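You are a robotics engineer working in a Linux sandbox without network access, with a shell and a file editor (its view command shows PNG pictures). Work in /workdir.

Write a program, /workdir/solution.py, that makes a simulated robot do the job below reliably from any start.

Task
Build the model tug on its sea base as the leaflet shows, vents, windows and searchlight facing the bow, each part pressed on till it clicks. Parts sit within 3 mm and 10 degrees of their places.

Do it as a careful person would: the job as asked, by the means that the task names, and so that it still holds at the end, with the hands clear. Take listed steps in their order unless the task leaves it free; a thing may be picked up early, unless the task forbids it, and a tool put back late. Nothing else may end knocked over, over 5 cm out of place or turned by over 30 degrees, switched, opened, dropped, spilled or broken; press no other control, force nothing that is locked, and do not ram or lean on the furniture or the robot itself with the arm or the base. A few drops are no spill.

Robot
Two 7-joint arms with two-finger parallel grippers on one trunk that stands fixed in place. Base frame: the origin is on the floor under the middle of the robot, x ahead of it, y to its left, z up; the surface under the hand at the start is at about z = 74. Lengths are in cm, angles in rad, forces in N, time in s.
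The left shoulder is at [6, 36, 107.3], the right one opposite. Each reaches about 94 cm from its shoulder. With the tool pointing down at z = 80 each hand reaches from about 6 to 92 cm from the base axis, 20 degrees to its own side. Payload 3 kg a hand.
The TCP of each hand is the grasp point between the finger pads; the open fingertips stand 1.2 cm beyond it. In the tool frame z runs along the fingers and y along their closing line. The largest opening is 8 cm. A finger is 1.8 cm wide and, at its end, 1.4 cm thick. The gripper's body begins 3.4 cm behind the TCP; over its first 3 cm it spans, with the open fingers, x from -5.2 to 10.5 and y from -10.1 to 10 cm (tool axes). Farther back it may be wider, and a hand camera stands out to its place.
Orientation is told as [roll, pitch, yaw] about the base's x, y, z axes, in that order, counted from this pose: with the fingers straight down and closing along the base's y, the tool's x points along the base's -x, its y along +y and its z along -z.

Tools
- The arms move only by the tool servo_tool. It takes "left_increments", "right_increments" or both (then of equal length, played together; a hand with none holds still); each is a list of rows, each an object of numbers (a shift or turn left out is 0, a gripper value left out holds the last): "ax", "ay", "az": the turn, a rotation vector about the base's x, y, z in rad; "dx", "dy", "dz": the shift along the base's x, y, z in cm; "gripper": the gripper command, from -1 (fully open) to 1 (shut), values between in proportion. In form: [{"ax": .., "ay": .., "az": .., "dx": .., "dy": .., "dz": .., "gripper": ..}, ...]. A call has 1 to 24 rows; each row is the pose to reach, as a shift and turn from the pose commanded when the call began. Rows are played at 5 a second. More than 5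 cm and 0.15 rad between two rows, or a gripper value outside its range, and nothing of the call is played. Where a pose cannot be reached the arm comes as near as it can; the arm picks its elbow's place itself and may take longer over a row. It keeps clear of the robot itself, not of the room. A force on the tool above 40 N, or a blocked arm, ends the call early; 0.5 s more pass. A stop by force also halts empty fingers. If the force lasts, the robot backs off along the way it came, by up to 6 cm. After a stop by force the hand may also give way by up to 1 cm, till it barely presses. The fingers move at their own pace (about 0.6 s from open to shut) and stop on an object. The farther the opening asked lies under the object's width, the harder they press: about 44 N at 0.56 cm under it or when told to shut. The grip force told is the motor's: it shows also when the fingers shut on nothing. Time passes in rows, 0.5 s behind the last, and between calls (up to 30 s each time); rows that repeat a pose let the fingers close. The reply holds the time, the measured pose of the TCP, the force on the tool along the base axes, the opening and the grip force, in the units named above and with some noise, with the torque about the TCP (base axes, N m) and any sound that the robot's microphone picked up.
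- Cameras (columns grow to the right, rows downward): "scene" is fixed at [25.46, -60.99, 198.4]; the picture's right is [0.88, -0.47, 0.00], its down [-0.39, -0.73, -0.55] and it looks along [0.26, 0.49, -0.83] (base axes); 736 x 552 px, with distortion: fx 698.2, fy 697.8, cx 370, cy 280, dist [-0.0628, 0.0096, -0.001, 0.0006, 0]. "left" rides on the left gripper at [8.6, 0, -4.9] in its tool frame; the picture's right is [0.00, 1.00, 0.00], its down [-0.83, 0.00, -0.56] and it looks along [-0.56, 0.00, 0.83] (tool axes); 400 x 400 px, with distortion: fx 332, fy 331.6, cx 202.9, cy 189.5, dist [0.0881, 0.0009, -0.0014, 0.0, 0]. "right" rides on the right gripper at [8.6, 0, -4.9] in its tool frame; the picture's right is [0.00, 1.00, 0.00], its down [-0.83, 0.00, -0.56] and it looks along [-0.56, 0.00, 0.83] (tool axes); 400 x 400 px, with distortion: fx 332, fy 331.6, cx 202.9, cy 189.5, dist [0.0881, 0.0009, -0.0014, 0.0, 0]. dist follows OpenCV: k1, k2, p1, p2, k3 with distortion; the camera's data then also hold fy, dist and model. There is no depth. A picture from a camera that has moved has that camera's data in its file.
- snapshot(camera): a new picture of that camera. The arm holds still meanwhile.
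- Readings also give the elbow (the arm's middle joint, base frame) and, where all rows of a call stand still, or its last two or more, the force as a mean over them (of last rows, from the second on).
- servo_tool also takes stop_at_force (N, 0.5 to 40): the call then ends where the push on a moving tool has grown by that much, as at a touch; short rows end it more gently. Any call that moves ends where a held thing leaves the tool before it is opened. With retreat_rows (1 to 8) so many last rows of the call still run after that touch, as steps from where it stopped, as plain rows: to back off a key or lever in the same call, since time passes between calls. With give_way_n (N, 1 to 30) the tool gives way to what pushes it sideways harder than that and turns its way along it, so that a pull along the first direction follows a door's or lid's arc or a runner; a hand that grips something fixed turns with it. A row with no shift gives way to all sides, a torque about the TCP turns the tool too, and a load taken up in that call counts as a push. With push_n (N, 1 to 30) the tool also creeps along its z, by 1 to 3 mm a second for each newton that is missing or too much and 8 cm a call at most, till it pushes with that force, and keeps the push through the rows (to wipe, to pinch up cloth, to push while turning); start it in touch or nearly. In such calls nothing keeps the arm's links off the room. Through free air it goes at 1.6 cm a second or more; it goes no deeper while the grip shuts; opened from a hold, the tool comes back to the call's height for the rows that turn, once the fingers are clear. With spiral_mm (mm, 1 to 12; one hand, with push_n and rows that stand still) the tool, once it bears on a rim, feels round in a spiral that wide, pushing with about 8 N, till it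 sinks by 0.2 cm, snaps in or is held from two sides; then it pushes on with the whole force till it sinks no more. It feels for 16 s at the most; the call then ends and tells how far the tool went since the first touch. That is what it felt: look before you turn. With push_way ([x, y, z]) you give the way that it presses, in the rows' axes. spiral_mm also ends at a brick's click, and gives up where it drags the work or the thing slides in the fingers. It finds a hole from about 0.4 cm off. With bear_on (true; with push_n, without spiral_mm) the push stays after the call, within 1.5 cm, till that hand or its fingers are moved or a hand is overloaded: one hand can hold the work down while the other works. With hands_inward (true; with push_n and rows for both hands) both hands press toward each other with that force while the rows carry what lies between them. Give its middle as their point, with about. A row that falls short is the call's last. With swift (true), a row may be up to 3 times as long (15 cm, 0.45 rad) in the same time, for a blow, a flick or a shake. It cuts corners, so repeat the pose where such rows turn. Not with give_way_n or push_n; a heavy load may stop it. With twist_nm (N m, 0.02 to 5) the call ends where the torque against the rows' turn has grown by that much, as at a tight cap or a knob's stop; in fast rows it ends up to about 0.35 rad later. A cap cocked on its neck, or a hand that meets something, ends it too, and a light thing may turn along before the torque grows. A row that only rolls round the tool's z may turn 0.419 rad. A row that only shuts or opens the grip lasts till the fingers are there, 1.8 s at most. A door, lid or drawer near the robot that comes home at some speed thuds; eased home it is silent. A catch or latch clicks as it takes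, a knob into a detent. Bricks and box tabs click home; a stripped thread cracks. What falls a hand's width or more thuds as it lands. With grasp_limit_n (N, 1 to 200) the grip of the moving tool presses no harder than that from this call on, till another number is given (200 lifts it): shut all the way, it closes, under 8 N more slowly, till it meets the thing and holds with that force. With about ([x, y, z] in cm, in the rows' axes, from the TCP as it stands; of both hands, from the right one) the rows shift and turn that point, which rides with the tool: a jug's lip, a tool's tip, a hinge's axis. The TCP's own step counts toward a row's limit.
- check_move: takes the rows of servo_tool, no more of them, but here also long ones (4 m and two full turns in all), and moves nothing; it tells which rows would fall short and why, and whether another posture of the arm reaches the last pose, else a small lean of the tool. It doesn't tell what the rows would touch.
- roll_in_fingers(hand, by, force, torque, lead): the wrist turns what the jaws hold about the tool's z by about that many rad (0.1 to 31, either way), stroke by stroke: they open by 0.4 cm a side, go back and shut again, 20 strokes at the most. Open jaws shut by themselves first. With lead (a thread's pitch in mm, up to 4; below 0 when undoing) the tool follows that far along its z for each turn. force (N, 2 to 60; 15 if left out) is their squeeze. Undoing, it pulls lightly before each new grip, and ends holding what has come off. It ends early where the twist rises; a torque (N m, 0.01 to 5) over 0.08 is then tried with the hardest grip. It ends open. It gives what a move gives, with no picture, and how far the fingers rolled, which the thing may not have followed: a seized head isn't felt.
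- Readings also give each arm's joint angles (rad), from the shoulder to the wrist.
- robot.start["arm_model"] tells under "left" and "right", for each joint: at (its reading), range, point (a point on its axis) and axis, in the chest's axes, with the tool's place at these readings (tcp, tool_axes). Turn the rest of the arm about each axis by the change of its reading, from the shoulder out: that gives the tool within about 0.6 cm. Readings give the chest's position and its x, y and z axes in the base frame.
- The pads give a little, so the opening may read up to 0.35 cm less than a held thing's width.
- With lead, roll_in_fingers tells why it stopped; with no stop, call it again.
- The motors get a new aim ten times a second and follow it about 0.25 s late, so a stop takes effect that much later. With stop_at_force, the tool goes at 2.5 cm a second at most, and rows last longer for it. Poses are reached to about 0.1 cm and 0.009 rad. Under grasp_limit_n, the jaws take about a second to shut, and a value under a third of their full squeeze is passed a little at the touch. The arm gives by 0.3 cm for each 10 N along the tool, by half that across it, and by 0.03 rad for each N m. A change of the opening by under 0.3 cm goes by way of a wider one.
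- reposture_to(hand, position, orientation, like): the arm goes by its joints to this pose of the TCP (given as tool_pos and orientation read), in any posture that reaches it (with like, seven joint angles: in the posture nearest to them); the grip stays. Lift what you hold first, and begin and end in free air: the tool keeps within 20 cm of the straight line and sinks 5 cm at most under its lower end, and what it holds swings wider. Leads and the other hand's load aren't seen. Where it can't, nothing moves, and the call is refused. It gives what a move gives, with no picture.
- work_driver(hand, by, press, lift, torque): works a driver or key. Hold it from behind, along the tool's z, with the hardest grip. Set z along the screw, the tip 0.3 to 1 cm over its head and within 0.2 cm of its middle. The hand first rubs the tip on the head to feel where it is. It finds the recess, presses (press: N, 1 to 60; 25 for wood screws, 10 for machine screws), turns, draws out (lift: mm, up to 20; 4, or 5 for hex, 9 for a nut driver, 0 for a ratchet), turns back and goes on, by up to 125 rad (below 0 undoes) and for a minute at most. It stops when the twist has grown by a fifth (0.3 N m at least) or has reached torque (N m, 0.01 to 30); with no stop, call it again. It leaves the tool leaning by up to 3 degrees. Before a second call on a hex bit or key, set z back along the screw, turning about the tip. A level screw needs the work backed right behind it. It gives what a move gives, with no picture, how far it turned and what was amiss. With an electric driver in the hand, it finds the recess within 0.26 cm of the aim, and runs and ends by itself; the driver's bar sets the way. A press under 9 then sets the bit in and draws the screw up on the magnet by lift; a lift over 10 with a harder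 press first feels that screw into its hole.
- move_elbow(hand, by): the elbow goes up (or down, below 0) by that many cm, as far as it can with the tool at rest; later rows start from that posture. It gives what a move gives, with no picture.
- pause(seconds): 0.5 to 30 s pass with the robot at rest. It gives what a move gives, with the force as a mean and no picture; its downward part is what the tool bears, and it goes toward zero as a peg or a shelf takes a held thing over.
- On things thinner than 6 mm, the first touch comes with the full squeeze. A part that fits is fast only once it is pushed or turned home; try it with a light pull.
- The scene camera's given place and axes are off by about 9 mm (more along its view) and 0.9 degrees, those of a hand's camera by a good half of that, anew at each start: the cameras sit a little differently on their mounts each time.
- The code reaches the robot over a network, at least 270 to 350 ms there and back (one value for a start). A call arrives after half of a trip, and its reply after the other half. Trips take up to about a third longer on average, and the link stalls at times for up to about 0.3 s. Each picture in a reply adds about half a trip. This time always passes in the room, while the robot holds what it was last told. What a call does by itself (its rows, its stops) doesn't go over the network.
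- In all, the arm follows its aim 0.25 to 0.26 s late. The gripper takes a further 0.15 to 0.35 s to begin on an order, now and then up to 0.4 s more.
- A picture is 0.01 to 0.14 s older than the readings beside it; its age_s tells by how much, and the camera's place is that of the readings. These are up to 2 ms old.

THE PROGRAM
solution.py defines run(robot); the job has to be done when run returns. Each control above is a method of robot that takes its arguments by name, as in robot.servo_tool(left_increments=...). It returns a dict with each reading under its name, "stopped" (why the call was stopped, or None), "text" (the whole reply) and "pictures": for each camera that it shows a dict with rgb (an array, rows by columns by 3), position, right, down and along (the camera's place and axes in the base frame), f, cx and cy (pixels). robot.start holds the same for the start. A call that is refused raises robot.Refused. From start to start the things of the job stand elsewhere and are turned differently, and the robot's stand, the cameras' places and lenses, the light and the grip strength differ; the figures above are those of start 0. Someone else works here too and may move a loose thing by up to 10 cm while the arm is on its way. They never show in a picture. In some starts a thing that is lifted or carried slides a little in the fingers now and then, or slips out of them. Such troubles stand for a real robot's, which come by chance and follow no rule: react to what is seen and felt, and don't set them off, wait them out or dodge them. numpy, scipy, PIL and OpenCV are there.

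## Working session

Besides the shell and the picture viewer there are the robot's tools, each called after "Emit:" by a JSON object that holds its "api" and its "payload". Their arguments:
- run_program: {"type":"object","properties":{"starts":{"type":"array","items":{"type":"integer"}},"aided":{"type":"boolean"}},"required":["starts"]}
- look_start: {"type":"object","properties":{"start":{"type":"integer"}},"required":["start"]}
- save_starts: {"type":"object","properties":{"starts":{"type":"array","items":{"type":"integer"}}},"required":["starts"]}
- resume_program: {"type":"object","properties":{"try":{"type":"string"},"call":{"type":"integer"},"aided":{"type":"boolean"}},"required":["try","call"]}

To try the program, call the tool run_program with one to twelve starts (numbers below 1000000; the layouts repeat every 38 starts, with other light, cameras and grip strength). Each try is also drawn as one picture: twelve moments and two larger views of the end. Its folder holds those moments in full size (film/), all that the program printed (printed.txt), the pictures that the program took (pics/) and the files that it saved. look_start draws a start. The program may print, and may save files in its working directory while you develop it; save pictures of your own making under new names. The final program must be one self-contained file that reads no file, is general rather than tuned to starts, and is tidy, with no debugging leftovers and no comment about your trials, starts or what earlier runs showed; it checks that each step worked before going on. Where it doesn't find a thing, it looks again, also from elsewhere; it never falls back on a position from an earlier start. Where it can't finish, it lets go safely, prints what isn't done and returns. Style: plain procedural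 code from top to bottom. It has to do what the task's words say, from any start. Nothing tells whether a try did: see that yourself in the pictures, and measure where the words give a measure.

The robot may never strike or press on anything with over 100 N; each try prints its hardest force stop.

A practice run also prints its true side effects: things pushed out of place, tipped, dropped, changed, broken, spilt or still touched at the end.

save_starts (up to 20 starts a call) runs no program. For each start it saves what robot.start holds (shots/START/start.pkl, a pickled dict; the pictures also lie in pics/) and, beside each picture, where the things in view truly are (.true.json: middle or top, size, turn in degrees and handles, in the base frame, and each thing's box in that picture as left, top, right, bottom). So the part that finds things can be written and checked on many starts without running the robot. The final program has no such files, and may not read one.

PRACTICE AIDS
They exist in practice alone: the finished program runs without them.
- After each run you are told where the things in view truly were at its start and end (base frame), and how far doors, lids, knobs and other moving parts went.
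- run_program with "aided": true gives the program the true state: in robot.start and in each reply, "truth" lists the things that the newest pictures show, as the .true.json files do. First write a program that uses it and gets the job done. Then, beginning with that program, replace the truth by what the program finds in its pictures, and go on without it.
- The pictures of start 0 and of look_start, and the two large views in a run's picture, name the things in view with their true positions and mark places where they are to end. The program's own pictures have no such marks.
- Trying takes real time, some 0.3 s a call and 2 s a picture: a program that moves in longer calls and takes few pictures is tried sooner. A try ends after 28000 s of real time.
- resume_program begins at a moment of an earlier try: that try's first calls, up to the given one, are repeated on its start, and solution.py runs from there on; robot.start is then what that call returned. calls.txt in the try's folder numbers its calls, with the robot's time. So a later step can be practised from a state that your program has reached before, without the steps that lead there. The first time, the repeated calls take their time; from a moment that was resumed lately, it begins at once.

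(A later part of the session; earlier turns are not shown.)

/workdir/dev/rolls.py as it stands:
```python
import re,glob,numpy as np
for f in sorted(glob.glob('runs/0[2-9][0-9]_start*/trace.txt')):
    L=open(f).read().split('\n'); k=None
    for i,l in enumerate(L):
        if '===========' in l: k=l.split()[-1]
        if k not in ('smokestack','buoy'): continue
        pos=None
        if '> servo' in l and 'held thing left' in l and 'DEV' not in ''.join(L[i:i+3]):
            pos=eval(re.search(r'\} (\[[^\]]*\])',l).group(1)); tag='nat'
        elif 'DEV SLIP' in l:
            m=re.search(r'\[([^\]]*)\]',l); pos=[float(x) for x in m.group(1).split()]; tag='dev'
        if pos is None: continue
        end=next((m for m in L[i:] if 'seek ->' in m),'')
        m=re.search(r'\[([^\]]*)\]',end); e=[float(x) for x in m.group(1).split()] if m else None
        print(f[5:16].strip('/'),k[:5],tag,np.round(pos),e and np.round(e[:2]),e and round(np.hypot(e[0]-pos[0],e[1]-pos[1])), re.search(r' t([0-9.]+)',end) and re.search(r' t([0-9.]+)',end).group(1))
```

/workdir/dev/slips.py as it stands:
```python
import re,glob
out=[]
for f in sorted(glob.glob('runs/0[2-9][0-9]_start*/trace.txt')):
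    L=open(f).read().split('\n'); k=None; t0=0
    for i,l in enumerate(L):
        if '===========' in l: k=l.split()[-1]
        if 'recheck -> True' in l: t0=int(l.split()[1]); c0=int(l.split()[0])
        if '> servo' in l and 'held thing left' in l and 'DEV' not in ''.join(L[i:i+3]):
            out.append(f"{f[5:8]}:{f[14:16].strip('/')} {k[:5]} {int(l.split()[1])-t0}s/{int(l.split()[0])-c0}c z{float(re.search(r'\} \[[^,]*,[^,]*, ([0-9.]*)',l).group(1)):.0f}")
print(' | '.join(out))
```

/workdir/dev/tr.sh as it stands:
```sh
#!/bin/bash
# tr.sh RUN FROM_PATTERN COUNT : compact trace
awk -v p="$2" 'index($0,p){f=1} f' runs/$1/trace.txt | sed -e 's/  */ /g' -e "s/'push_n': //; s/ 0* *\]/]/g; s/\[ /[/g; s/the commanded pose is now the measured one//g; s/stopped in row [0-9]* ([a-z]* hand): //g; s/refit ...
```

Emit:
{"api": "run_program", "payload": {"starts": [82,83,84,85,86,87,88,89,90,91,92,93], "aided": true}}

```text
start 82: the program ran to its end; ended at 1422 s after 575 calls; force stops 0; side effects: none; picture: runs/045_start82/film.png
truly, at the start (base frame, cm): model sea base middle [49.5, 3.8, 75.6], turned 147.0 degrees; model hull middle [74.8, 9.9, 76.0], turned -92.0 degrees; deckhouse middle [61.3, 30.4, 75.5], turned -173.0 degrees; wheelhouse middle [65.2, 23.3, 75.5], turned 170.0 degrees; wheelhouse roof middle [47.0, 27.2, 75.1], turned -38.0 degrees; cowl vent middle [72.3, -30.4, 75.9], turned -55.0 degrees; cowl vent middle [62.6, -17.7, 75.9], turned 18.0 degrees; model smokestack middle [57.1, -17.4, 76.9], turned 119.0 degrees; lifeboat middle [45.6, -24.1, 74.6], turned -108.0 degrees; model winch middle [77.0, -12.4, 75.0], turned -176.0 degrees; model mast middle [60.7, -22.8, 78.8], turned -133.0 degrees; model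 buoy middle [82.1, 29.1, 75.9], turned 98.0 degrees; small green-based valve middle [64.1, -39.1, 77.5], turned -110.0 degrees; pointer knob middle [56.2, -40.0, 75.0], turned -55.0 degrees; black-based power valve middle [70.1, -39.1, 79.6], turned -125.0 degrees; small green-based valve middle [64.1, -45.5, 77.5], turned -60.0 degrees
truly, at the end (base frame, cm): model sea base middle [49.4, 3.9, 75.6], turned 146.0 degrees; model hull middle [48.8, 2.9, 78.4], turned 146.0 degrees; deckhouse middle [48.8, 2.9, 81.0], turned 146.0 degrees; wheelhouse middle [44.6, 5.6, 83.2], turned 146.0 degrees; wheelhouse roof middle [44.6, 5.6, 85.4], turned 146.0 degrees; cowl vent middle [51.2, 2.5, 83.6], turned 146.0 degrees; cowl vent middle [50.0, 0.8, 83.6], turned 146.0 degrees; model smokestack middle [47.9, 3.4, 84.6], turned -124.0 degrees; lifeboat middle [53.0, 0.0, 82.3], turned 147.0 degrees; model winch middle [56.9, -2.6, 80.5], turned 147.0 degrees; model mast middle [41.2, 7.9, 84.3], turned 146.0 degrees; model buoy middle [44.1, 12.5, 78.3], turned -34.0 degrees; pointer knob middle [56.2, -46.6, 75.0], turned -115.0 degrees; pointer knob middle [56.2, -40.0, 75.0], turned -55.0 degrees; pilot lens middle [56.2, -52.8, 75.1], turned 90.0 degrees; baffle ring middle [59.0, 51.0, 74.8], turned -90.0 degrees
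heard 11 snap 0 pop

start 83: the program ran to its end; ended at 1049 s after 415 calls; force stops 0; side effects: none; picture: runs/045_start83/film.png
truly, at the start (base frame, cm): model sea base middle [49.8, -0.6, 75.6], turned 171.0 degrees; model hull middle [76.2, -6.2, 76.0], turned -91.0 degrees; deckhouse middle [67.6, 28.7, 75.5], turned -113.0 degrees; wheelhouse middle [51.6, 33.2, 75.5], turned 104.0 degrees; wheelhouse roof middle [55.8, 16.3, 75.1], turned 121.0 degrees; cowl vent middle [59.3, -30.9, 75.9], turned -155.0 degrees; cowl vent middle [82.1, -11.9, 75.9], turned 87.0 degrees; model smokestack middle [45.6, -22.5, 76.9], turned -76.0 degrees; lifeboat middle [52.7, -13.7, 74.6], turned 26.0 degrees; model winch middle [69.3, -24.4, 75.0], turned -143.0 degrees; model mast middle [55.5, -26.1, 78.8], turned 0.0 degrees; model buoy middle [80.4, 14.2, 75.9], turned -162.0 degrees; small green-based valve middle [64.1, -39.1, 77.5], turned -110.0 degrees; pointer knob middle [56.2, -40.0, 75.0], turned -55.0 degrees; black-based power valve middle [70.1, -39.1, 79.6], turned -125.0 degrees; small green-based valve middle [64.1, -45.5, 77.5], turned -60.0 degrees
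truly, at the end (base frame, cm): model sea base middle [49.8, -0.6, 75.6], turned 170.0 degrees; model hull middle [49.6, -1.8, 78.4], turned 170.0 degrees; deckhouse middle [49.6, -1.8, 81.0], turned 170.0 degrees; wheelhouse roof middle [44.6, -0.9, 85.4], turned 171.0 degrees; cowl vent middle [51.6, -3.2, 83.6], turned 170.0 degrees; cowl vent middle [51.9, -1.1, 83.6], turned 171.0 degrees; model smokestack middle [48.6, -1.6, 84.6], turned -10.0 degrees; lifeboat middle [54.6, -2.7, 82.3], turned 169.0 degrees; model winch middle [59.2, -3.4, 80.5], turned -9.0 degrees; model mast middle [40.6, -0.3, 84.3], turned -11.0 degrees; model buoy middle [41.4, 5.2, 78.3], turned 80.0 degrees; pointer knob middle [56.2, -46.6, 75.0], turned -115.0 degrees; pointer knob middle [56.2, -40.0, 75.0], turned -55.0 degrees; pilot lens middle [56.2, -52.8, 75.1], turned 90.0 degrees; baffle ring middle [59.0, 51.0, 74.8], turned -90.0 degrees; small green-based valve middle [64.1, -45.5, 77.5], turned -60.0 degrees
heard 11 snap 0 pop

start 84: the program ran to its end; ended at 1173 s after 472 calls; force stops 0; side effects: none; picture: runs/045_start84/film.png
truly, at the start (base frame, cm): model sea base middle [67.6, 5.9, 75.6], turned -90.0 degrees; model hull middle [81.9, 0.7, 76.0], turned -95.0 degrees; deckhouse middle [89.1, 31.5, 75.5], turned -143.0 degrees; wheelhouse middle [43.4, 16.7, 75.5], turned -35.0 degrees; wheelhouse roof middle [75.9, 28.8, 75.1], turned 10.0 degrees; cowl vent middle [76.6, -17.7, 75.9], turned 108.0 degrees; cowl vent middle [44.2, -2.3, 75.9], turned -92.0 degrees; model smokestack middle [71.2, -17.6, 76.9], turned 133.0 degrees; lifeboat middle [52.9, -5.3, 74.6], turned 141.0 degrees; model winch middle [85.4,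 -21.4, 75.0], turned 117.0 degrees; model mast middle [54.1, -20.0, 78.8], turned 62.0 degrees; model buoy middle [83.8, 21.9, 75.9], turned -135.0 degrees; small green-based valve middle [69.1, -39.1, 77.5], turned -110.0 degrees; black-based power valve middle [75.1, -39.1, 79.6], turned -125.0 degrees; pointer knob middle [61.2, -40.0, 75.0], turned -55.0 degrees; small green-based valve middle [69.1, -45.5, 77.5], turned -60.0 degrees
truly, at the end (base frame, cm): model sea base middle [67.6, 5.8, 75.6], turned -90.0 degrees; model hull middle [68.8, 5.8, 78.4], turned -90.0 degrees; deckhouse middle [68.8, 5.8, 81.0], turned -90.0 degrees; wheelhouse middle [68.8, 0.8, 83.2], turned -90.0 degrees; wheelhouse roof middle [68.8, 0.8, 85.4], turned -90.0 degrees; model smokestack middle [68.8, 4.8, 84.6], turned 91.0 degrees; model winch middle [68.7, 15.6, 80.5], turned -90.0 degrees; model mast middle [68.8, -3.3, 84.3], turned -90.0 degrees; model buoy middle [63.3, -3.4, 78.3], turned -91.0 degrees; red speaker capsule middle [53.8, 50.0, 74.8], turned -90.0 degrees; pointer knob middle [61.2, -46.6, 75.0], turned -115.0 degrees; pointer knob middle [61.2, -40.0, 75.0], turned -55.0 degrees; pilot lens middle [61.2, -52.8, 75.1], turned 90.0 degrees; baffle ring middle [64.0, 51.0, 74.8], turned -90.0 degrees; small green-based valve middle [69.1, -45.5, 77.5], turned -60.0 degrees; small green-based valve middle [69.1, -39.1, 77.5], turned -110.0 degrees
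heard 12 snap 1 pop

start 85: the program ran to its end; ended at 1017 s after 385 calls; force stops 0; side effects: none; picture: runs/045_start85/film.png
truly, at the start (base frame, cm): model sea base middle [61.8, 9.2, 75.6], turned -90.0 degrees; model hull middle [76.5, 1.7, 76.0], turned -80.0 degrees; deckhouse middle [64.3, 39.5, 75.5], turned -110.0 degrees; wheelhouse middle [47.7, 34.0, 75.5], turned 158.0 degrees; wheelhouse roof middle [46.0, 23.7, 75.1], turned -77.0 degrees; cowl vent middle [47.6, 8.0, 75.9], turned 95.0 degrees; cowl vent middle [43.0, 0.7, 75.9], turned -3.0 degrees; model smokestack middle [54.1, -10.9, 76.9], turned -75.0 degrees; lifeboat middle [49.8, 11.5, 74.6], turned -166.0 degrees; model winch middle [67.6, -14.9, 75.0], turned -112.0 degrees; model mast middle [79.9, -25.3, 78.8], turned -133.0 degrees; model buoy middle [79.1, 30.5, 75.9], turned 123.0 degrees; black-based power valve middle [70.1, -34.1, 79.6], turned -125.0 degrees; small green-based valve middle [64.1, -34.1, 77.5], turned -110.0 degrees; black-based power valve middle [76.5, -34.1, 79.6], turned -65.0 degrees; pointer knob middle [56.2, -35.0, 75.0], turned -55.0 degrees
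truly, at the end (base frame, cm): model sea base middle [61.7, 9.2, 75.6], turned -90.0 degrees; model hull middle [62.9, 9.2, 78.4], turned -90.0 degrees; deckhouse middle [62.9, 9.2, 81.0], turned -90.0 degrees; wheelhouse middle [62.8, 4.2, 83.2], turned -90.0 degrees; wheelhouse roof middle [62.8, 4.2, 85.4], turned -91.0 degrees; cowl vent middle [63.9, 11.4, 83.6], turned -90.0 degrees; cowl vent middle [61.8, 11.4, 83.6], turned -91.0 degrees; model smokestack middle [62.9, 8.2, 84.6], turned -90.0 degrees; lifeboat middle [62.9, 14.3, 82.3], turned 90.0 degrees; model winch middle [62.9, 19.0, 80.5], turned -90.0 degrees; model mast middle [62.8, 0.1, 84.3], turned 88.0 degrees; model buoy middle [57.3, 0.0, 78.3], turned -91.0 degrees; red speaker capsule middle [48.8, 55.0, 74.8], turned -90.0 degrees; pointer knob middle [56.2, -41.6, 75.0], turned -115.0 degrees; pilot lens middle [56.2, -47.8, 75.1], turned 90.0 degrees; pointer knob middle [56.2, -35.0, 75.0], turned -55.0 degrees
heard 13 snap 2 pop

start 86: the program ran to its end; ended at 964 s after 377 calls; force stops 0; side effects: none; picture: runs/045_start86/film.png
truly, at the start (base frame, cm): model sea base middle [62.2, 3.0, 75.6], turned -87.0 degrees; model hull middle [75.3, 0.3, 76.0], turned -87.0 degrees; deckhouse middle [61.1, 30.0, 75.5], turned -170.0 degrees; wheelhouse middle [58.1, 37.4, 75.5], turned -140.0 degrees; wheelhouse roof middle [73.5, 29.6, 75.1], turned 135.0 degrees; cowl vent middle [45.0, 8.0, 75.9], turned 2.0 degrees; cowl vent middle [84.4, -24.3, 75.9], turned 128.0 degrees; model smokestack middle [79.1, -27.6, 76.9], turned 61.0 degrees; lifeboat middle [50.9, 1.4, 74.6], turned 87.0 degrees; model winch middle [58.0, -23.9, 75.0], turned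 -148.0 degrees; model mast middle [63.2, -33.3, 78.8], turned -78.0 degrees; model buoy middle [58.8, 22.9, 75.9], turned 90.0 degrees; small green-based valve middle [64.1, -39.1, 77.5], turned -110.0 degrees; pointer knob middle [56.2, -40.0, 75.0], turned -55.0 degrees; black-based power valve middle [70.1, -39.1, 79.6], turned -125.0 degrees; small green-based valve middle [64.1, -45.5, 77.5], turned -60.0 degrees
truly, at the end (base frame, cm): model sea base middle [62.2, 3.0, 75.6], turned -87.0 degrees; model hull middle [63.4, 3.0, 78.4], turned -87.0 degrees; deckhouse middle [63.4, 3.0, 81.0], turned -87.0 degrees; wheelhouse middle [63.6, -2.0, 83.2], turned -87.0 degrees; wheelhouse roof middle [63.6, -2.0, 85.4], turned -87.0 degrees; cowl vent middle [62.2, 5.2, 83.6], turned -87.0 degrees; cowl vent middle [64.3, 5.3, 83.6], turned -83.0 degrees; model smokestack middle [63.4, 2.0, 84.6], turned -87.0 degrees; lifeboat middle [63.1, 8.1, 82.3], turned 93.0 degrees; model winch middle [62.8, 12.8, 80.5], turned 93.0 degrees; model mast middle [63.8, -6.0, 84.3], turned 93.0 degrees; model buoy middle [58.4, -6.4, 78.3], turned -88.0 degrees; red speaker capsule middle [48.8, 50.0, 74.8], turned -90.0 degrees; pointer knob middle [56.2, -46.6, 75.0], turned -115.0 degrees; pointer knob middle [56.2, -40.0, 75.0], turned -55.0 degrees; pilot lens middle [56.2, -52.8, 75.1], turned 90.0 degrees
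heard 13 snap 2 pop

start 87: the program ran to its end; ended at 1051 s after 389 calls; force stops 0; side effects: none; picture: runs/045_start87/film.png
truly, at the start (base frame, cm): model sea base middle [62.2, 3.0, 75.6], turned -90.0 degrees; model hull middle [77.2, 3.5, 76.0], turned 92.0 degrees; deckhouse middle [72.7, 28.6, 75.5], turned -15.0 degrees; wheelhouse middle [47.2, 12.7, 75.5], turned -38.0 degrees; wheelhouse roof middle [49.6, 27.2, 75.1], turned 46.0 degrees; cowl vent middle [66.5, -33.2, 75.9], turned 147.0 degrees; cowl vent middle [48.6, 7.7, 75.9], turned 135.0 degrees; model smokestack middle [78.8, -13.3, 76.9], turned 119.0 degrees; model winch middle [61.7, -18.3, 75.0], turned 103.0 degrees; model mast middle [57.4, -24.4, 78.8], turned 33.0 degrees; model buoy middle [56.6, 25.0, 75.9], turned -73.0 degrees; black-based power valve middle [70.1, -39.1, 79.6], turned -125.0 degrees; small green-based valve middle [64.1, -39.1, 77.5], turned -110.0 degrees; black-based power valve middle [76.5, -39.1, 79.6], turned -65.0 degrees; pointer knob middle [56.2, -40.0, 75.0], turned -55.0 degrees; brown-based rectifier valve middle [76.5, -45.5, 79.0], turned -70.0 degrees
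truly, at the end (base frame, cm): model sea base middle [62.2, 3.1, 75.6], turned -90.0 degrees; model hull middle [63.4, 3.1, 78.4], turned -90.0 degrees; deckhouse middle [63.4, 3.1, 81.0], turned -90.0 degrees; wheelhouse middle [63.3, -1.9, 83.2], turned -90.0 degrees; wheelhouse roof middle [63.3, -1.9, 85.4], turned -91.0 degrees; cowl vent middle [62.3, 5.3, 83.6], turned -92.0 degrees; cowl vent middle [64.4, 5.2, 83.6], turned -87.0 degrees; model smokestack middle [63.3, 2.1, 84.6], turned -178.0 degrees; lifeboat middle [63.4, 8.2, 82.3], turned -90.0 degrees; model winch middle [63.4, 12.9, 80.5], turned 90.0 degrees; model mast middle [63.3, -6.0, 84.3], turned -90.0 degrees; model buoy middle [57.9, -6.1, 78.3], turned -91.0 degrees; pointer knob middle [56.2, -46.6, 75.0], turned -115.0 degrees; pointer knob middle [56.2, -40.0, 75.0], turned -55.0 degrees; pilot lens middle [56.2, -52.8, 75.1], turned 90.0 degrees; small green-based valve middle [64.1, -45.5, 77.5], turned -60.0 degrees
heard 11 snap 0 pop

start 88: the program ran to its end; ended at 973 s after 373 calls; force stops 0; side effects: none; picture: runs/045_start88/film.png
truly, at the start (base frame, cm): model sea base middle [48.8, 3.2, 75.6], turned -7.0 degrees; model hull middle [76.2, 5.1, 76.0], turned -89.0 degrees; deckhouse middle [82.8, 37.5, 75.5], turned -169.0 degrees; wheelhouse middle [64.8, 44.5, 75.5], turned 144.0 degrees; wheelhouse roof middle [60.1, 32.2, 75.1], turned -2.0 degrees; cowl vent middle [69.2, -21.5, 75.9], turned -30.0 degrees; cowl vent middle [43.9, -27.4, 75.9], turned -52.0 degrees; model smokestack middle [59.5, -21.1, 76.9], turned -92.0 degrees; lifeboat middle [50.2, -23.6, 74.6], turned -102.0 degrees; model winch middle [69.8, 8.4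, 75.0], turned 144.0 degrees; model mast middle [66.2, -11.0, 78.8], turned -88.0 degrees; model buoy middle [69.6, 34.0, 75.9], turned 113.0 degrees; pointer knob middle [56.2, -35.0, 75.0], turned -55.0 degrees; small green-based valve middle [64.1, -34.1, 77.5], turned -110.0 degrees; black-based power valve middle [70.1, -34.1, 79.6], turned -125.0 degrees; pointer knob middle [56.2, -41.6, 75.0], turned -115.0 degrees
truly, at the end (base frame, cm): model sea base middle [48.8, 3.2, 75.6], turned -7.0 degrees; model hull middle [48.9, 4.4, 78.4], turned -6.0 degrees; deckhouse middle [48.9, 4.4, 81.0], turned -7.0 degrees; wheelhouse middle [53.9, 3.8, 83.2], turned -6.0 degrees; wheelhouse roof middle [53.9, 3.8, 85.4], turned -7.0 degrees; cowl vent middle [46.9, 5.7, 83.6], turned -6.0 degrees; cowl vent middle [46.6, 3.6, 83.6], turned -7.0 degrees; model smokestack middle [49.9, 4.3, 84.6], turned -8.0 degrees; lifeboat middle [43.9, 5.0, 82.3], turned 174.0 degrees; model winch middle [39.2, 5.5, 80.5], turned 173.0 degrees; model mast middle [58.0, 3.4, 84.3], turned 173.0 degrees; model buoy middle [57.5, -2.1, 78.3], turned 173.0 degrees; red speaker capsule middle [48.8, 55.0, 74.8], turned -90.0 degrees; pointer knob middle [56.2, -41.6, 75.0], turned -115.0 degrees; pilot lens middle [56.2, -47.8, 75.1], turned 90.0 degrees; pointer knob middle [56.2, -35.0, 75.0], turned -55.0 degrees
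heard 11 snap 0 pop

start 89: the program ran to its end; ended at 981 s after 388 calls; force stops 0; side effects: none; picture: runs/045_start89/film.png
truly, at the start (base frame, cm): model sea base middle [54.7, 5.3, 75.6], turned -164.0 degrees; model hull middle [77.5, 3.0, 76.0], turned -88.0 degrees; deckhouse middle [57.6, 34.8, 75.5], turned -28.0 degrees; wheelhouse middle [75.9, 23.5, 75.5], turned -23.0 degrees; wheelhouse roof middle [51.2, 22.4, 75.1], turned 30.0 degrees; cowl vent middle [58.3, -25.5, 75.9], turned -170.0 degrees; cowl vent middle [69.0, -19.1, 75.9], turned 14.0 degrees; model smokestack middle [54.0, -14.6, 76.9], turned -29.0 degrees; lifeboat middle [69.8, -9.7, 74.6], turned 84.0 degrees; model winch middle [56.7, -21.2, 75.0], turned 60.0 degrees; model mast middle [80.1, -25.3, 78.8], turned 85.0 degrees; model buoy middle [86.5, 32.4, 75.9], turned 111.0 degrees; black-based power valve middle [70.1, -39.1, 79.6], turned -125.0 degrees; small green-based valve middle [64.1, -39.1, 77.5], turned -110.0 degrees; pointer knob middle [56.2, -40.0, 75.0], turned -55.0 degrees; black-based power valve middle [76.5, -39.1, 79.6], turned -65.0 degrees
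truly, at the end (base frame, cm): model sea base middle [54.7, 5.3, 75.6], turned -164.0 degrees; model hull middle [55.0, 4.1, 78.4], turned -164.0 degrees; deckhouse middle [55.0, 4.1, 81.0], turned -164.0 degrees; wheelhouse middle [50.2, 2.8, 83.2], turned -163.0 degrees; wheelhouse roof middle [50.2, 2.8, 85.4], turned -164.0 degrees; cowl vent middle [56.8, 5.8, 83.6], turned -165.0 degrees; cowl vent middle [57.4, 3.7, 83.6], turned -170.0 degrees; model smokestack middle [54.0, 3.9, 84.6], turned -164.0 degrees; lifeboat middle [59.9, 5.5, 82.3], turned -164.0 degrees; model winch middle [64.4, 6.9, 80.5], turned -163.0 degrees; model mast middle [46.3, 1.6, 84.3], turned 16.0 degrees; model buoy middle [44.6, 6.8, 78.3], turned 106.0 degrees; red speaker capsule middle [48.8, 50.0, 74.8], turned -90.0 degrees; pointer knob middle [56.2, -46.6, 75.0], turned -115.0 degrees; pointer knob middle [56.2, -40.0, 75.0], turned -55.0 degrees; pilot lens middle [56.2, -52.8, 75.1], turned 90.0 degrees
heard 13 snap 2 pop

start 90: the program ran to its end; ended at 962 s after 361 calls; force stops 0; side effects: none; picture: runs/045_start90/film.png
truly, at the start (base frame, cm): model sea base middle [58.1, 14.6, 75.6], turned -9.0 degrees; model hull middle [81.9, 19.7, 76.0], turned -94.0 degrees; deckhouse middle [88.9, 43.7, 75.5], turned -118.0 degrees; wheelhouse middle [65.3, 33.5, 75.5], turned 120.0 degrees; wheelhouse roof middle [77.0, 39.5, 75.1], turned -6.0 degrees; cowl vent middle [65.2, -20.8, 75.9], turned 74.0 degrees; cowl vent middle [64.1, -3.3, 75.9], turned 148.0 degrees; model smokestack middle [57.0, -21.8, 76.9], turned -23.0 degrees; lifeboat middle [65.9, -13.9, 74.6], turned 15.0 degrees; model winch middle [78.0, -4.2, 75.0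], turned 94.0 degrees; model mast middle [73.4, -12.5, 78.8], turned -62.0 degrees; model buoy middle [64.3, 28.0, 75.9], turned -155.0 degrees; small green-based valve middle [69.1, -29.1, 77.5], turned -110.0 degrees; pointer knob middle [61.2, -30.0, 75.0], turned -55.0 degrees; black-based power valve middle [75.1, -29.1, 79.6], turned -125.0 degrees; red speaker capsule middle [53.8, 60.0, 74.8], turned -90.0 degrees
truly, at the end (base frame, cm): model sea base middle [58.1, 14.6, 75.6], turned -9.0 degrees; model hull middle [58.3, 15.8, 78.4], turned -9.0 degrees; deckhouse middle [58.3, 15.8, 81.0], turned -9.0 degrees; wheelhouse middle [63.3, 15.0, 83.2], turned -8.0 degrees; wheelhouse roof middle [63.3, 15.0, 85.4], turned -9.0 degrees; cowl vent middle [56.3, 17.2, 83.6], turned -9.0 degrees; model smokestack middle [59.3, 15.6, 84.6], turned 170.0 degrees; model winch middle [48.6, 17.2, 80.5], turned -9.0 degrees; model mast middle [67.3, 14.4, 84.3], turned -9.0 degrees; model buoy middle [66.6, 9.0, 78.3], turned 81.0 degrees; red speaker capsule middle [53.8, 60.0, 74.8], turned -90.0 degrees; pilot lens middle [61.2, -42.8, 75.1], turned 90.0 degrees; pointer knob middle [61.2, -36.6, 75.0], turned -115.0 degrees; pointer knob middle [61.2, -30.0, 75.0], turned -55.0 degrees; small green-based valve middle [69.1, -41.9, 77.5], turned -85.0 degrees; small green-based valve middle [69.1, -35.5, 77.5], turned -60.0 degrees
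heard 11 snap 0 pop

start 91: the program ran to its end; ended at 1184 s after 453 calls; force stops 0; side effects: none; picture: runs/045_start91/film.png
truly, at the start (base frame, cm): model sea base middle [62.2, 12.4, 75.6], turned -94.0 degrees; model hull middle [78.4, 10.6, 76.0], turned -90.0 degrees; deckhouse middle [45.7, 30.1, 75.5], turned -104.0 degrees; wheelhouse middle [64.8, 36.1, 75.5], turned -114.0 degrees; wheelhouse roof middle [48.1, 8.1, 75.1], turned 72.0 degrees; cowl vent middle [79.5, -18.6, 75.9], turned 178.0 degrees; cowl vent middle [73.9, -8.2, 75.9], turned 46.0 degrees; model smokestack middle [55.7, -15.8, 76.9], turned 86.0 degrees; lifeboat middle [56.0, -23.7, 74.6], turned 24.0 degrees; model winch middle [67.5, -17.7, 75.0], turned -123.0 degrees; model mast middle [86.3, -19.5, 78.8], turned -55.0 degrees; model buoy middle [76.3, 33.4, 75.9], turned -69.0 degrees; small green-based valve middle [64.1, -34.1, 77.5], turned -110.0 degrees; black-based power valve middle [70.1, -34.1, 79.6], turned -125.0 degrees; pointer knob middle [56.2, -35.0, 75.0], turned -55.0 degrees; small green-based valve middle [64.1, -40.5, 77.5], turned -60.0 degrees
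truly, at the end (base frame, cm): model sea base middle [62.1, 12.4, 75.6], turned -94.0 degrees; model hull middle [63.3, 12.3, 78.4], turned -94.0 degrees; deckhouse middle [63.3, 12.3, 81.0], turned -94.0 degrees; wheelhouse middle [62.9, 7.3, 83.2], turned -94.0 degrees; wheelhouse roof middle [62.9, 7.3, 85.4], turned -93.0 degrees; cowl vent middle [62.4, 14.6, 83.6], turned -93.0 degrees; model smokestack middle [63.2, 11.3, 84.6], turned -4.0 degrees; model winch middle [63.9, 22.1, 80.5], turned -94.0 degrees; model mast middle [62.7, 3.3, 84.3], turned 86.0 degrees; model buoy middle [57.2, 3.5, 78.3], turned -96.0 degrees; pointer knob middle [56.2, -41.6, 75.0], turned -115.0 degrees; pilot lens middle [56.2, -47.8, 75.1], turned 90.0 degrees; pointer knob middle [56.2, -35.0, 75.0], turned -55.0 degrees; small green-based valve middle [64.1, -46.9, 77.5], turned -85.0 degrees; small green-based valve middle [64.1, -40.5, 77.5], turned -60.0 degrees; small green-based valve middle [64.1, -34.1, 77.5], turned -110.0 degrees
heard 11 snap 0 pop

start 92: the program ran to its end; ended at 1023 s after 384 calls; force stops 0; side effects: none; picture: runs/045_start92/film.png
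truly, at the start (base frame, cm): model sea base middle [62.3, 7.4, 75.6], turned -84.0 degrees; model hull middle [78.5, 7.7, 76.0], turned -87.0 degrees; deckhouse middle [78.2, 39.3, 75.5], turned 119.0 degrees; wheelhouse middle [77.7, 25.1, 75.5], turned -42.0 degrees; wheelhouse roof middle [56.7, 33.8, 75.1], turned 104.0 degrees; cowl vent middle [66.2, -18.8, 75.9], turned 155.0 degrees; cowl vent middle [68.6, -27.1, 75.9], turned -130.0 degrees; model smokestack middle [44.0, -13.0, 76.9], turned 71.0 degrees; lifeboat middle [54.8, -21.2, 74.6], turned -54.0 degrees; model winch middle [48.6, 11.7, 75.0], turned 64.0 degrees; model mast middle [58.8, -14.6, 78.8], turned 20.0 degrees; model buoy middle [68.2, 33.9, 75.9], turned -142.0 degrees; black-based power valve middle [70.1, -34.1, 79.6], turned -125.0 degrees; small green-based valve middle [64.1, -34.1, 77.5], turned -110.0 degrees; black-based power valve middle [76.5, -34.1, 79.6], turned -65.0 degrees; small green-based valve middle [64.1, -40.5, 77.5], turned -60.0 degrees
truly, at the end (base frame, cm): model sea base middle [62.2, 7.4, 75.6], turned -84.0 degrees; model hull middle [63.4, 7.5, 78.4], turned -84.0 degrees; deckhouse middle [63.4, 7.5, 81.0], turned -84.0 degrees; wheelhouse middle [63.9, 2.6, 83.2], turned -85.0 degrees; cowl vent middle [64.3, 9.8, 83.6], turned -82.0 degrees; model smokestack middle [63.5, 6.5, 84.6], turned -175.0 degrees; model mast middle [64.3, -1.5, 84.3], turned 94.0 degrees; model buoy middle [58.9, -2.2, 78.3], turned -174.0 degrees; red speaker capsule middle [48.8, 55.0, 74.8], turned -90.0 degrees; pointer knob middle [56.2, -41.6, 75.0], turned -115.0 degrees; pilot lens middle [56.2, -47.8, 75.1], turned 90.0 degrees; pointer knob middle [56.2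, -35.0, 75.0], turned -55.0 degrees; radio module middle [48.5, 63.5, 74.6], turned -110.0 degrees; small green-based valve middle [64.1, -46.9, 77.5], turned -85.0 degrees; small green-based valve middle [64.1, -40.5, 77.5], turned -60.0 degrees; baffle ring middle [59.0, 56.0, 74.8], turned -90.0 degrees
heard 12 snap 1 pop

start 93: the program ran to its end; ended at 918 s after 354 calls; force stops 0; side effects: none; picture: runs/045_start93/film.png
truly, at the start (base frame, cm): model sea base middle [52.5, 8.2, 75.6], turned 19.0 degrees; model hull middle [80.1, 12.3, 76.0], turned 107.0 degrees; deckhouse middle [76.5, 34.7, 75.5], turned -85.0 degrees; wheelhouse middle [66.2, 32.8, 75.5], turned 154.0 degrees; wheelhouse roof middle [87.1, 37.9, 75.1], turned -144.0 degrees; cowl vent middle [71.6, -14.2, 75.9], turned 109.0 degrees; cowl vent middle [48.1, -12.5, 75.9], turned -117.0 degrees; model smokestack middle [80.3, -15.7, 76.9], turned 45.0 degrees; lifeboat middle [79.2, -9.1, 74.6], turned 6.0 degrees; model winch middle [52.9, -24.3, 75.0], turned 166.0 degrees; model mast middle [59.6, -11.2, 78.8], turned -24.0 degrees; model buoy middle [62.0, 25.5, 75.9], turned -179.0 degrees; small green-based valve middle [69.1, -34.1, 77.5], turned -110.0 degrees; black-based power valve middle [75.1, -34.1, 79.6], turned -125.0 degrees; pointer knob middle [61.2, -35.0, 75.0], turned -55.0 degrees; small green-based valve middle [69.1, -40.5, 77.5], turned -60.0 degrees
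truly, at the end (base frame, cm): model sea base middle [52.4, 8.2, 75.6], turned 19.0 degrees; model hull middle [52.0, 9.3, 78.4], turned 19.0 degrees; deckhouse middle [52.0, 9.3, 81.0], turned 19.0 degrees; wheelhouse middle [56.7, 10.9, 83.2], turned 19.0 degrees; wheelhouse roof middle [56.7, 10.9, 85.4], turned 19.0 degrees; cowl vent middle [49.6, 9.6, 83.6], turned 20.0 degrees; cowl vent middle [50.3, 7.6, 83.6], turned 19.0 degrees; model smokestack middle [53.0, 9.6, 84.6], turned -71.0 degrees; lifeboat middle [47.2, 7.6, 82.3], turned -160.0 degrees; model winch middle [42.8, 6.0, 80.5], turned -161.0 degrees; model mast middle [60.6, 12.3, 84.3], turned 18.0 degrees; model buoy middle [62.5, 7.1, 78.3], turned 16.0 degrees; red speaker capsule middle [53.8, 55.0, 74.8], turned -90.0 degrees; pilot lens middle [61.2, -47.8, 75.1], turned 90.0 degrees; pointer knob middle [61.2, -41.6, 75.0], turned -115.0 degrees; pointer knob middle [61.2, -35.0, 75.0], turned -55.0 degrees
heard 11 snap 0 pop
```

```bash
cd /workdir; cat dev/sum.sh; dev/sum.sh 045; cat runs/045_start*/printed.txt | head -40
```

```text
#!/bin/bash
# sum.sh RUN: one line per part: time, grasps, pushes, touches, put-downs, seeks, pops
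for d in runs/$1_start*; do echo "## $d $(tail -2 $d/printed.txt | tr '\n' ' ' | cut -c1-120)"; awk '
/=========== /{if(k)out(); k=$NF; t0=$2; g=p=to=pd=s=po=f=0} {t=$2>0?$2+0:t}
/ grasp \[/{g++} /push_down ->/{p++} /touch ->/{to++} / put_down /{pd++} / seek [a-z]/{s++} /heard:.*pop/{po++} /FAILED|short|above 40|blocked/{f++}
function out(){printf "%s %ds g%d p%d", substr(k,1,5), t-t0, g, p; if(to)printf " t%d",to; if(pd)printf " D%d",pd; if(s)printf " S%d",s; if(po)printf " POP%d",po; if(f)printf " F%d",f; printf " | "}
END{out(); print ""}' <(grep -v "^ *File\|^    [a-z]\|Error" $d/trace.txt); done
## runs/045_start82 heard 11 snap 0 pop 
hull 68s g1 p1 | deckh 46s g1 p1 | vent 61s g1 p3 | vent 196s g3 p3 D2 S1 F2 | lifeb 82s g2 p1 S1 | smoke 305s g4 p2 D1 S3 F2 | wheel 38s g1 p1 | roof 59s g1 p1 t1 | mast 49s g1 p1 | winch 231s g4 p4 D1 S2 F3 | buoy 108s g1 p3 | 
## runs/045_start83 heard 11 snap 0 pop 
hull 58s g1 p1 | deckh 55s g1 p1 | vent 50s g1 p1 | vent 210s g2 p4 D1 S1 | lifeb 79s g1 p3 | smoke 83s g1 p1 | wheel 46s g1 p1 | roof 50s g1 p1 t1 | mast 62s g1 p3 | winch 57s g1 p3 | buoy 113s g1 p3 | 
## runs/045_start84 heard 12 snap 1 pop 
hull 42s g1 p1 | deckh 58s g1 p1 | vent 181s g1 p15 | vent 42s g1 p1 | lifeb 59s g1 p3 | smoke 249s g3 p2 D1 S2 F2 | wheel 80s g1 p3 t2 POP1 | roof 51s g1 p1 t1 | mast 68s g1 p3 | winch 88s g2 p2 D1 | buoy 74s g1 p1 | 
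## runs/045_start85 heard 13 snap 2 pop 
hull 60s g1 p1 | deckh 39s g1 p1 | vent 42s g1 p1 | vent 45s g1 p1 | lifeb 111s g1 p4 t3 POP1 | smoke 86s g1 p1 | wheel 192s g2 p7 t3 D1 POP1 F3 | roof 50s g1 p1 t1 | mast 51s g1 p1 | winch 46s g1 p1 | buoy 111s g1 p1 F2 | 
## runs/045_start86 heard 13 snap 2 pop 
hull 54s g1 p1 | deckh 40s g1 p1 | vent 102s g1 p4 t3 POP1 | vent 36s g1 p1 | lifeb 68s g1 p3 | smoke 85s g1 p1 | wheel 52s g1 p1 | roof 115s g2 p3 t2 D1 POP1 | mast 105s g2 p1 S1 | winch 47s g1 p1 | buoy 81s g1 p1 | 
## runs/045_start87 heard 11 snap 0 pop 
hull 132s g2 p2 D1 | deckh 50s g1 p1 | vent 59s g1 p3 | vent 102s g2 p2 D1 | lifeb 57s g1 p1 | smoke 83s g1 p1 | wheel 45s g1 p1 | roof 68s g1 p1 t1 | mast 45s g1 p1 | winch 59s g1 p1 | buoy 169s g3 p2 D1 F1 | 
## runs/045_start88 heard 11 snap 0 pop 
hull 62s g1 p1 | deckh 77s g1 p3 t1 | vent 44s g1 p1 | vent 62s g1 p5 | lifeb 36s g1 p1 | smoke 109s g1 p3 | wheel 47s g1 p1 | roof 68s g1 p1 t1 | mast 55s g1 p1 | winch 51s g1 p1 | buoy 182s g3 p4 D1 F2 | 
## runs/045_start89 heard 13 snap 2 pop 
hull 59s g1 p1 | deckh 105s g2 p1 S1 | vent 56s g1 p1 | vent 42s g1 p1 | lifeb 66s g1 p4 | smoke 85s g1 p1 | wheel 79s g1 p3 t2 POP1 | roof 59s g1 p1 t1 | mast 56s g1 p1 | winch 55s g1 p3 | buoy 146s g2 p1 S1 F2 | 
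## runs/045_start90 heard 11 snap 0 pop 
hull 56s g1 p1 | deckh 77s g1 p1 | vent 52s g1 p1 | vent 52s g1 p1 | lifeb 43s g1 p1 | smoke 184s g1 p11 | wheel 45s g1 p1 | roof 63s g1 p1 t1 | mast 50s g1 p1 | winch 55s g1 p3 | buoy 104s g1 p1 | 
## runs/045_start91 heard 11 snap 0 pop 
hull 123s g1 p2 S1 | deckh 38s g1 p1 | vent 38s g1 p1 | vent 92s g2 p2 D1 | lifeb 50s g1 p1 | smoke 97s g1 p1 | wheel 53s g1 p1 | roof 203s g3 p3 t1 D2 S1 F4 | mast 43s g1 p1 | winch 92s g1 p6 t1 | buoy 171s g2 p1 S1 F4 | 
## runs/045_start92 heard 12 snap 1 pop 
hull 136s g1 p2 S1 | deckh 123s g2 p2 D1 | vent 40s g1 p1 | vent 45s g1 p1 | lifeb 44s g1 p1 | smoke 87s g1 p1 | wheel 93s g1 p3 t2 POP1 | roof 90s g2 p2 t1 D1 | mast 47s g1 p1 | winch 51s g1 p1 | buoy 83s g1 p1 | 
## runs/045_start93 heard 11 snap 0 pop 
hull 61s g1 p1 | deckh 47s g1 p1 | vent 44s g1 p1 | vent 42s g1 p1 | lifeb 46s g1 p1 | smoke 85s g1 p1 | wheel 105s g2 p1 S1 F1 | roof 106s g2 p2 t1 D1 | mast 42s g1 p1 | winch 38s g1 p1 | buoy 123s g1 p1 | 
heard 11 snap 0 pop
heard 11 snap 0 pop
heard 12 snap 1 pop
heard 13 snap 2 pop
heard 13 snap 2 pop
heard 11 snap 0 pop
heard 11 snap 0 pop
heard 13 snap 2 pop
heard 11 snap 0 pop
heard 11 snap 0 pop
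heard 12 snap 1 pop
heard 11 snap 0 pop
```

View /workdir/runs/045_start92/film.png

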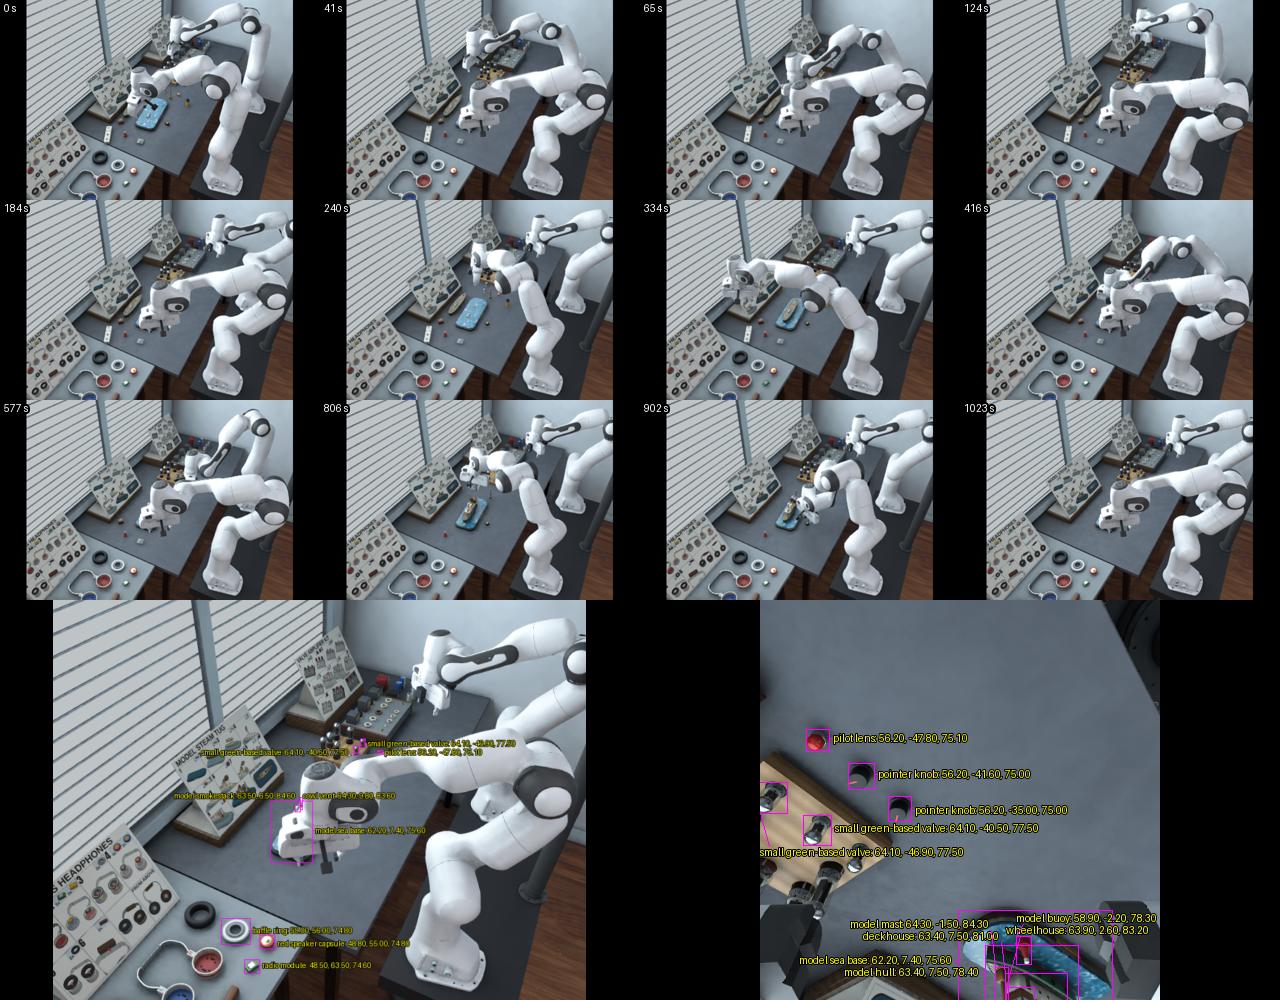

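```bash
cd /workdir && cat dev/ts.sh; python3 dev/rolls.py 045 2>&1 | tail -30; python3 dev/slips.py 045 2>&1 | tail -30
```

```text
#!/bin/bash
# ts.sh RUN PATTERN COUNT WIDTH : trace without the routine lines
dev/tr.sh $1 "$2" 2000 400 | grep -v "plan_showing\|best_release\|push_down\|plan_rest \[\| held #\| boat True\|travel FAILED\|press_on to\|heard: snap'\]\|socket_yaw #[0-9]* -\?[0-9]" | sed -e 's/ q \[.*//; s/ \(t0.0\|l\[-\?0\. -\?0\.\]\)//g; s/\([0-9]\.[0-9]\)[0-9]/\1/g; s/^[0-9]* //; s/the force on the tool //g' | cut -c1-${4:-130} | head -${3:-30}
038_start16 smoke dev [64.  6. 88.] [57. 34.] 28 0.0
038_start16 buoy dev [59.  6. 93.] [61. 22.] 16 90.1
038_start16 buoy nat [ 50. -14.  78.] None None None
038_start17 smoke dev [ 62. -11.  92.] [ 62. -12.] 2 91.1
038_start17 buoy dev [66. 11. 94.] None None None
038_start18 smoke dev [66. 19. 86.] [66. 18.] 1 91.1
038_start2 smoke dev [65. -4. 93.] [ 80. -15.] 19 91.1
038_start2 smoke nat [ 47. -24.  85.] [ 53. -25.] 6 91.1
038_start2 buoy dev [59.  6. 94.] [ 54. -12.] 19 106.2
038_start8 smoke nat [ 71. -18.  90.] [ 71. -19.] 1 91.1
038_start8 smoke nat [ 71. -24.  79.] [ 71. -19.] 5 91.1
038_start8 smoke nat [ 63. -17.  83.] [ 63. -12.] 5 91.1
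039_start44 buoy nat [76. 19. 87.] [75.  8.] 12 89.8
042_start45 smoke nat [ 62. -13.  91.] [ 91. -30.] 34 91.1
043_start49 buoy dev [57. 25. 89.] [59. 27.] 3 106.2
043_start50 smoke dev [55. -3. 93.] [ 55. -25.] 22 91.1
043_start50 buoy dev [60. 19. 78.] [59. 18.] 2 106.2
043_start51 buoy dev [66.  7. 86.] None None None
043_start52 smoke dev [ 59. -14.  89.] [ 59. -13.] 1 91.1
043_start53 buoy dev [60. 21. 93.] None None None
043_start54 buoy dev [64. 25. 90.] [65. 32.] 7 106.2
043_start56 smoke dev [66. 10. 86.] [65. 10.] 1 91.1
043_start56 buoy dev [66. 11. 84.] [80.  9.] 13 89.8
043_start58 smoke dev [ 62. -26.  90.] [ 61. -27.] 1 91.1
043_start58 buoy dev [67. -4. 87.] [ 95. -25.] 36 106.2
043_start60 buoy nat [61. 16. 88.] None None None
045_start82 smoke nat [ 57. -17.  82.] [ 57. -18.] 0 0.0
045_start82 smoke nat [71. -8. 83.] [71. -5.] 3 91.1
045_start84 smoke nat [ 60. -16.  93.] [ 61. -17.] 2 91.1
045_start89 buoy nat [75. 18. 86.] [83. 28.] 14 0.0
035:14 deckh 12s/5c z79 | 035:3 buoy 34s/12c z104 | 037:16 buoy 51s/15c z102 | 037:18 hull 17s/6c z90 | 037:18 hull 14s/5c z80 | 037:19 smoke 19s/8c z102 | 037:19 smoke 37s/13c z102 | 037:8 hull 15s/6c z85 | 038:16 hull 12s/5c z80 | 038:16 roof 11s/5c z78 | 038:16 buoy 33s/8c z78 | 038:18 deckh 12s/5c z79 | 038:18 lifeb 10s/5c z78 | 038:18 lifeb 18s/6c z86 | 038:2 smoke 53s/9c z85 | 038:5 hull 12s/5c z79 | 038:8 smoke 14s/6c z90 | 038:8 smoke 10s/4c z79 | 038:8 smoke 17s/6c z83 | 039:23 deckh 16s/7c z85 | 039:24 hull 16s/7c z88 | 039:24 wheel 12s/5c z79 | 039:44 hull 13s/5c z79 | 039:44 buoy 16s/7c z87 | 040:13 wheel 191s/77c z87 | 042:43 hull 11s/5c z79 | 042:43 vent 15s/7c z92 | 042:45 smoke 16s/7c z91 | 042:46 wheel 15s/7c z93 | 042:46 winch 14s/7c z90 | 042:48 mast 16s/7c z98 | 042:62 winch 15s/7c z87 | 043:54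 wheel 13s/6c z93 | 043:54 roof 18s/7c z82 | 043:59 hull 11s/5c z80 | 043:59 winch 10s/5c z79 | 043:60 buoy 17s/7c z88 | 045:82 smoke 10s/5c z82 | 045:82 smoke 17s/8c z83 | 045:82 winch 15s/7c z87 | 045:84 smoke 44s/15c z93 | 045:89 buoy 16s/7c z86 | 045:93 wheel 11s/5c z79
```

```bash
cd /workdir && dev/ts.sh 045_start82 "== smokestack" 70 200
```

```text
620 fit_part =========== smokestack
620 grasp [57.2 -17.5 74.] y-2.8 right cost 1.7 w2.2 [57.2 -17.5 79.1] y87
640 recheck True #68 share 0.9 cert 0.5 [57.1 -17.4 74.] y-2.8 | err [0.0 -0.0 0.0] y-31.8 tilt 0
650 > servo r {} [57.1, -17.4, 82.1] F [0.7, -0.1, -0.4] w 0.0 the held thing left the tool;  ['the held thing left the tool; ']
650 move short right [57.2 -17.4 82.1] y87 at [57.1 -17.4 82.1] y87
653 seek smokestack
668 search smokestack 0.5[57. -18. 74.]t0 0.5[57. -18. 74.]t0 0.5[57. -18. 74.]t0
684 search smokestack 0.6[57. -18. 74.]t0 0.6[57. -18. 74.]t0 0.6[57. -18. 74.]t0
684 seek [57.3 -17.5 74.] y79.4 | err [0.1 -0.0 0.0] y-41.6 tilt 0
684 grasp [57.3 -17.5 74.] y79.4 right cost 1.7 w2.2 [57.3 -17.5 79.1] y79
693 recheck True #76 share 0.8 cert 0.5 [57.3 -17.5 74.] y79.4 | err [0.1 0. 0.0] y-41.6 tilt 0
710 > servo r {} [71.0, -8.0, 82.8] F [0.8, -0.2, -0.9] w 0.0 the held thing left the tool;  ['the held thing left the tool; ']
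710 move short right [70.8 -7.9 82.8] y0 l[52. 0.] at [71.0 -8.0 82.8] y0 l[31. 0.]
717 seek smokestack
729 search smokestack 0.4[71. -5. 75.]t91 0.4[71. -5. 75.]t91 0.2[71. -1. 75.]t91
745 search smokestack 0.5[71. -5. 75.]t91 0.5[71. -5. 75.]t91 0.5[71. -5. 75.]t91
745 seek [71.0 -5.4 75.2] y174.3 t91.1 | err [0.1 -0.0 -0.0] y-0.7 tilt 91
745 grasp [71.0 -5.4 75.2] y174.3 t91.1 left cost 7.9 w2.2 [71.4 -1.0 75.6] y-95 l[-24. 2.]
769 recheck True #84 share 0.3 cert 0.5 [71.0 -5.4 75.2] y174.4 t91.1 | err [0.1 -0.0 -0.0] y-0.6 tilt 91
778 put_down smokestack
809 seek smokestack
826 search smokestack 0.6[71. 12. 74.]t0 0.6[71. 12. 74.]t0 0.6[71. 12. 74.]t0
842 search smokestack 0.6[71. 12. 74.]t0 0.6[71. 12. 74.]t0 0.6[71. 12. 74.]t0
842 seek [70.5 12.3 74.] y151.3 | err [0.1 0.0 0.0] y-31.7 tilt 0
842 grasp [70.5 12.3 74.] y151.3 left cost 1.7 w2.2 [70.5 12.3 79.1] y-119
855 recheck True #91 share 0.8 cert 0.5 [70.5 12.2 74.] y151.3 | err [0.1 -0.0 0.0] y-31.7 tilt 0
921 press_on True
925 fit_part True
925 fit_part =========== wheelhouse
925 grasp [65.2 23.2 74.] y170.0 left cost 0.7 w3.3 [65.2 23.2 76.] y-10
932 recheck True #95 share 0.5 cert 0.6 [65.3 23.3 74.] y170.2 | err [0.1 0.0 0.0] y0.2 tilt 0
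960 press_on True
963 fit_part True
963 fit_part =========== roof
963 grasp [47.0 27.1 74.] y-38.1 left cost 0.5 w3.9 [47.0 27.1 75.5] y-38 l[7. 9.]
970 recheck True #98 share 0.7 cert 0.8 [47.1 27.1 74.] y-38.2 | err [0.1 -0.0 0.0] y-0.2 tilt 0
1000 press_on True
1004 fit_part True
1022 touch roof 0.1 open 0
1022 fit_part =========== mast
1022 grasp [60.7 -22.8 74.] y46.2 right cost 1.6 w0.5 [60.7 -22.8 81.9] y136
1038 recheck True #101 share 0.5 cert 0.5 [60.7 -22.8 74.] y46.4 | err [0.0 -0.0 0.0] y-0.6 tilt 0
1067 press_on True
1071 fit_part True
1071 fit_part =========== winch
1071 grasp [77.1 -12.4 74.] y-175.6 right cost 0.3 w2.5 [77.1 -12.4 75.6] y4
1079 recheck True #104 share 0.3 cert 0.4 [77.1 -12.4 74.] y-175.6 | err [0.1 -0.0 0.0] y0.4 tilt 0
1094 > servo r {} [70.2, -9.1, 87.1] F [0.7, 0.5, -0.2] w 0.0 the held thing left the tool;  ['heard: thud', 'the held thing left the tool; ']
1094 move short right [57.0 -2.7 87.0] y146 at [70.2 -9.1 87.1] y53
1094 press_on False
1098 seek winch
1111 search winch 0.4[81. -15. 74.]t0 0.4[81. -15. 74.]t0 0.4[81. -15. 74.]t0
1129 search winch 0.5[81. -15. 74.]t0 0.5[81. -15. 74.]t0 0.5[81. -15. 74.]t0
1129 seek [80.7 -14.7 74.] y-122.9 | err [0.1 -0.1 0.0] y1.1 tilt 0
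1129 grasp [80.7 -14.7 74.] y-122.9 right cost 14.9 w1.9 [80.7 -14.7 75.9] y-32 l[1. -14.]
1140 recheck True #112 share 0.2 cert 0.4 [80.7 -14.8 74.] y-124.1 | err [0.1 -0.2 0.0] y-0.1 tilt 0
1144 > servo r {'stop_at_force': 6} [80.7, -14.8, 76.4] F [0.8, -0.3, -1.5] w 3.4 changed by as much as was asked; the commanded pose now lies on the row's line, as far along as the tool got ["changed
1144 move short right [80.7 -14.8 75.9] y-33 l[1. -14.] at [80.7 -14.8 76.4] y-33 l[0. -14.]
1155 grasp False w8.0
1155 grasp [80.7 -14.8 74.] y-124.1 right cost 16.4 w1.9 [80.7 -14.8 75.9] y147 l[1. -14.]
1171 recheck True #113 share 0.2 cert 0.4 [80.7 -14.7 74.] y-124.2 | err [0.1 -0.1 0.0] y-0.2 tilt 0
1180 put_down winch
1207 seek winch
1220 search winch 0.4[58. -20. 74.]t0 0.4[58. -20. 74.]t0 0.4[58. -20. 74.]t0
1237 search winch 0.5[58. -20. 74.]t0 0.5[58. -20. 74.]t0 0.5[58. -20. 74.]t0
1237 seek [57.7 -19.6 74.] y-156.0 | err [0.1 -0.1 0.0] y0.0 tilt 0
1237 grasp [57.7 -19.6 74.] y-156.0 right cost 0.2 w2.5 [57.7 -19.6 75.6] y24
1253 recheck True #122 share 0.3 cert 0.4 [57.7 -19.5 74.] y-156.0 | err [0.1 -0.0 0.0] y0.0 tilt 0
1299 press_on True
1302 fit_part True
```

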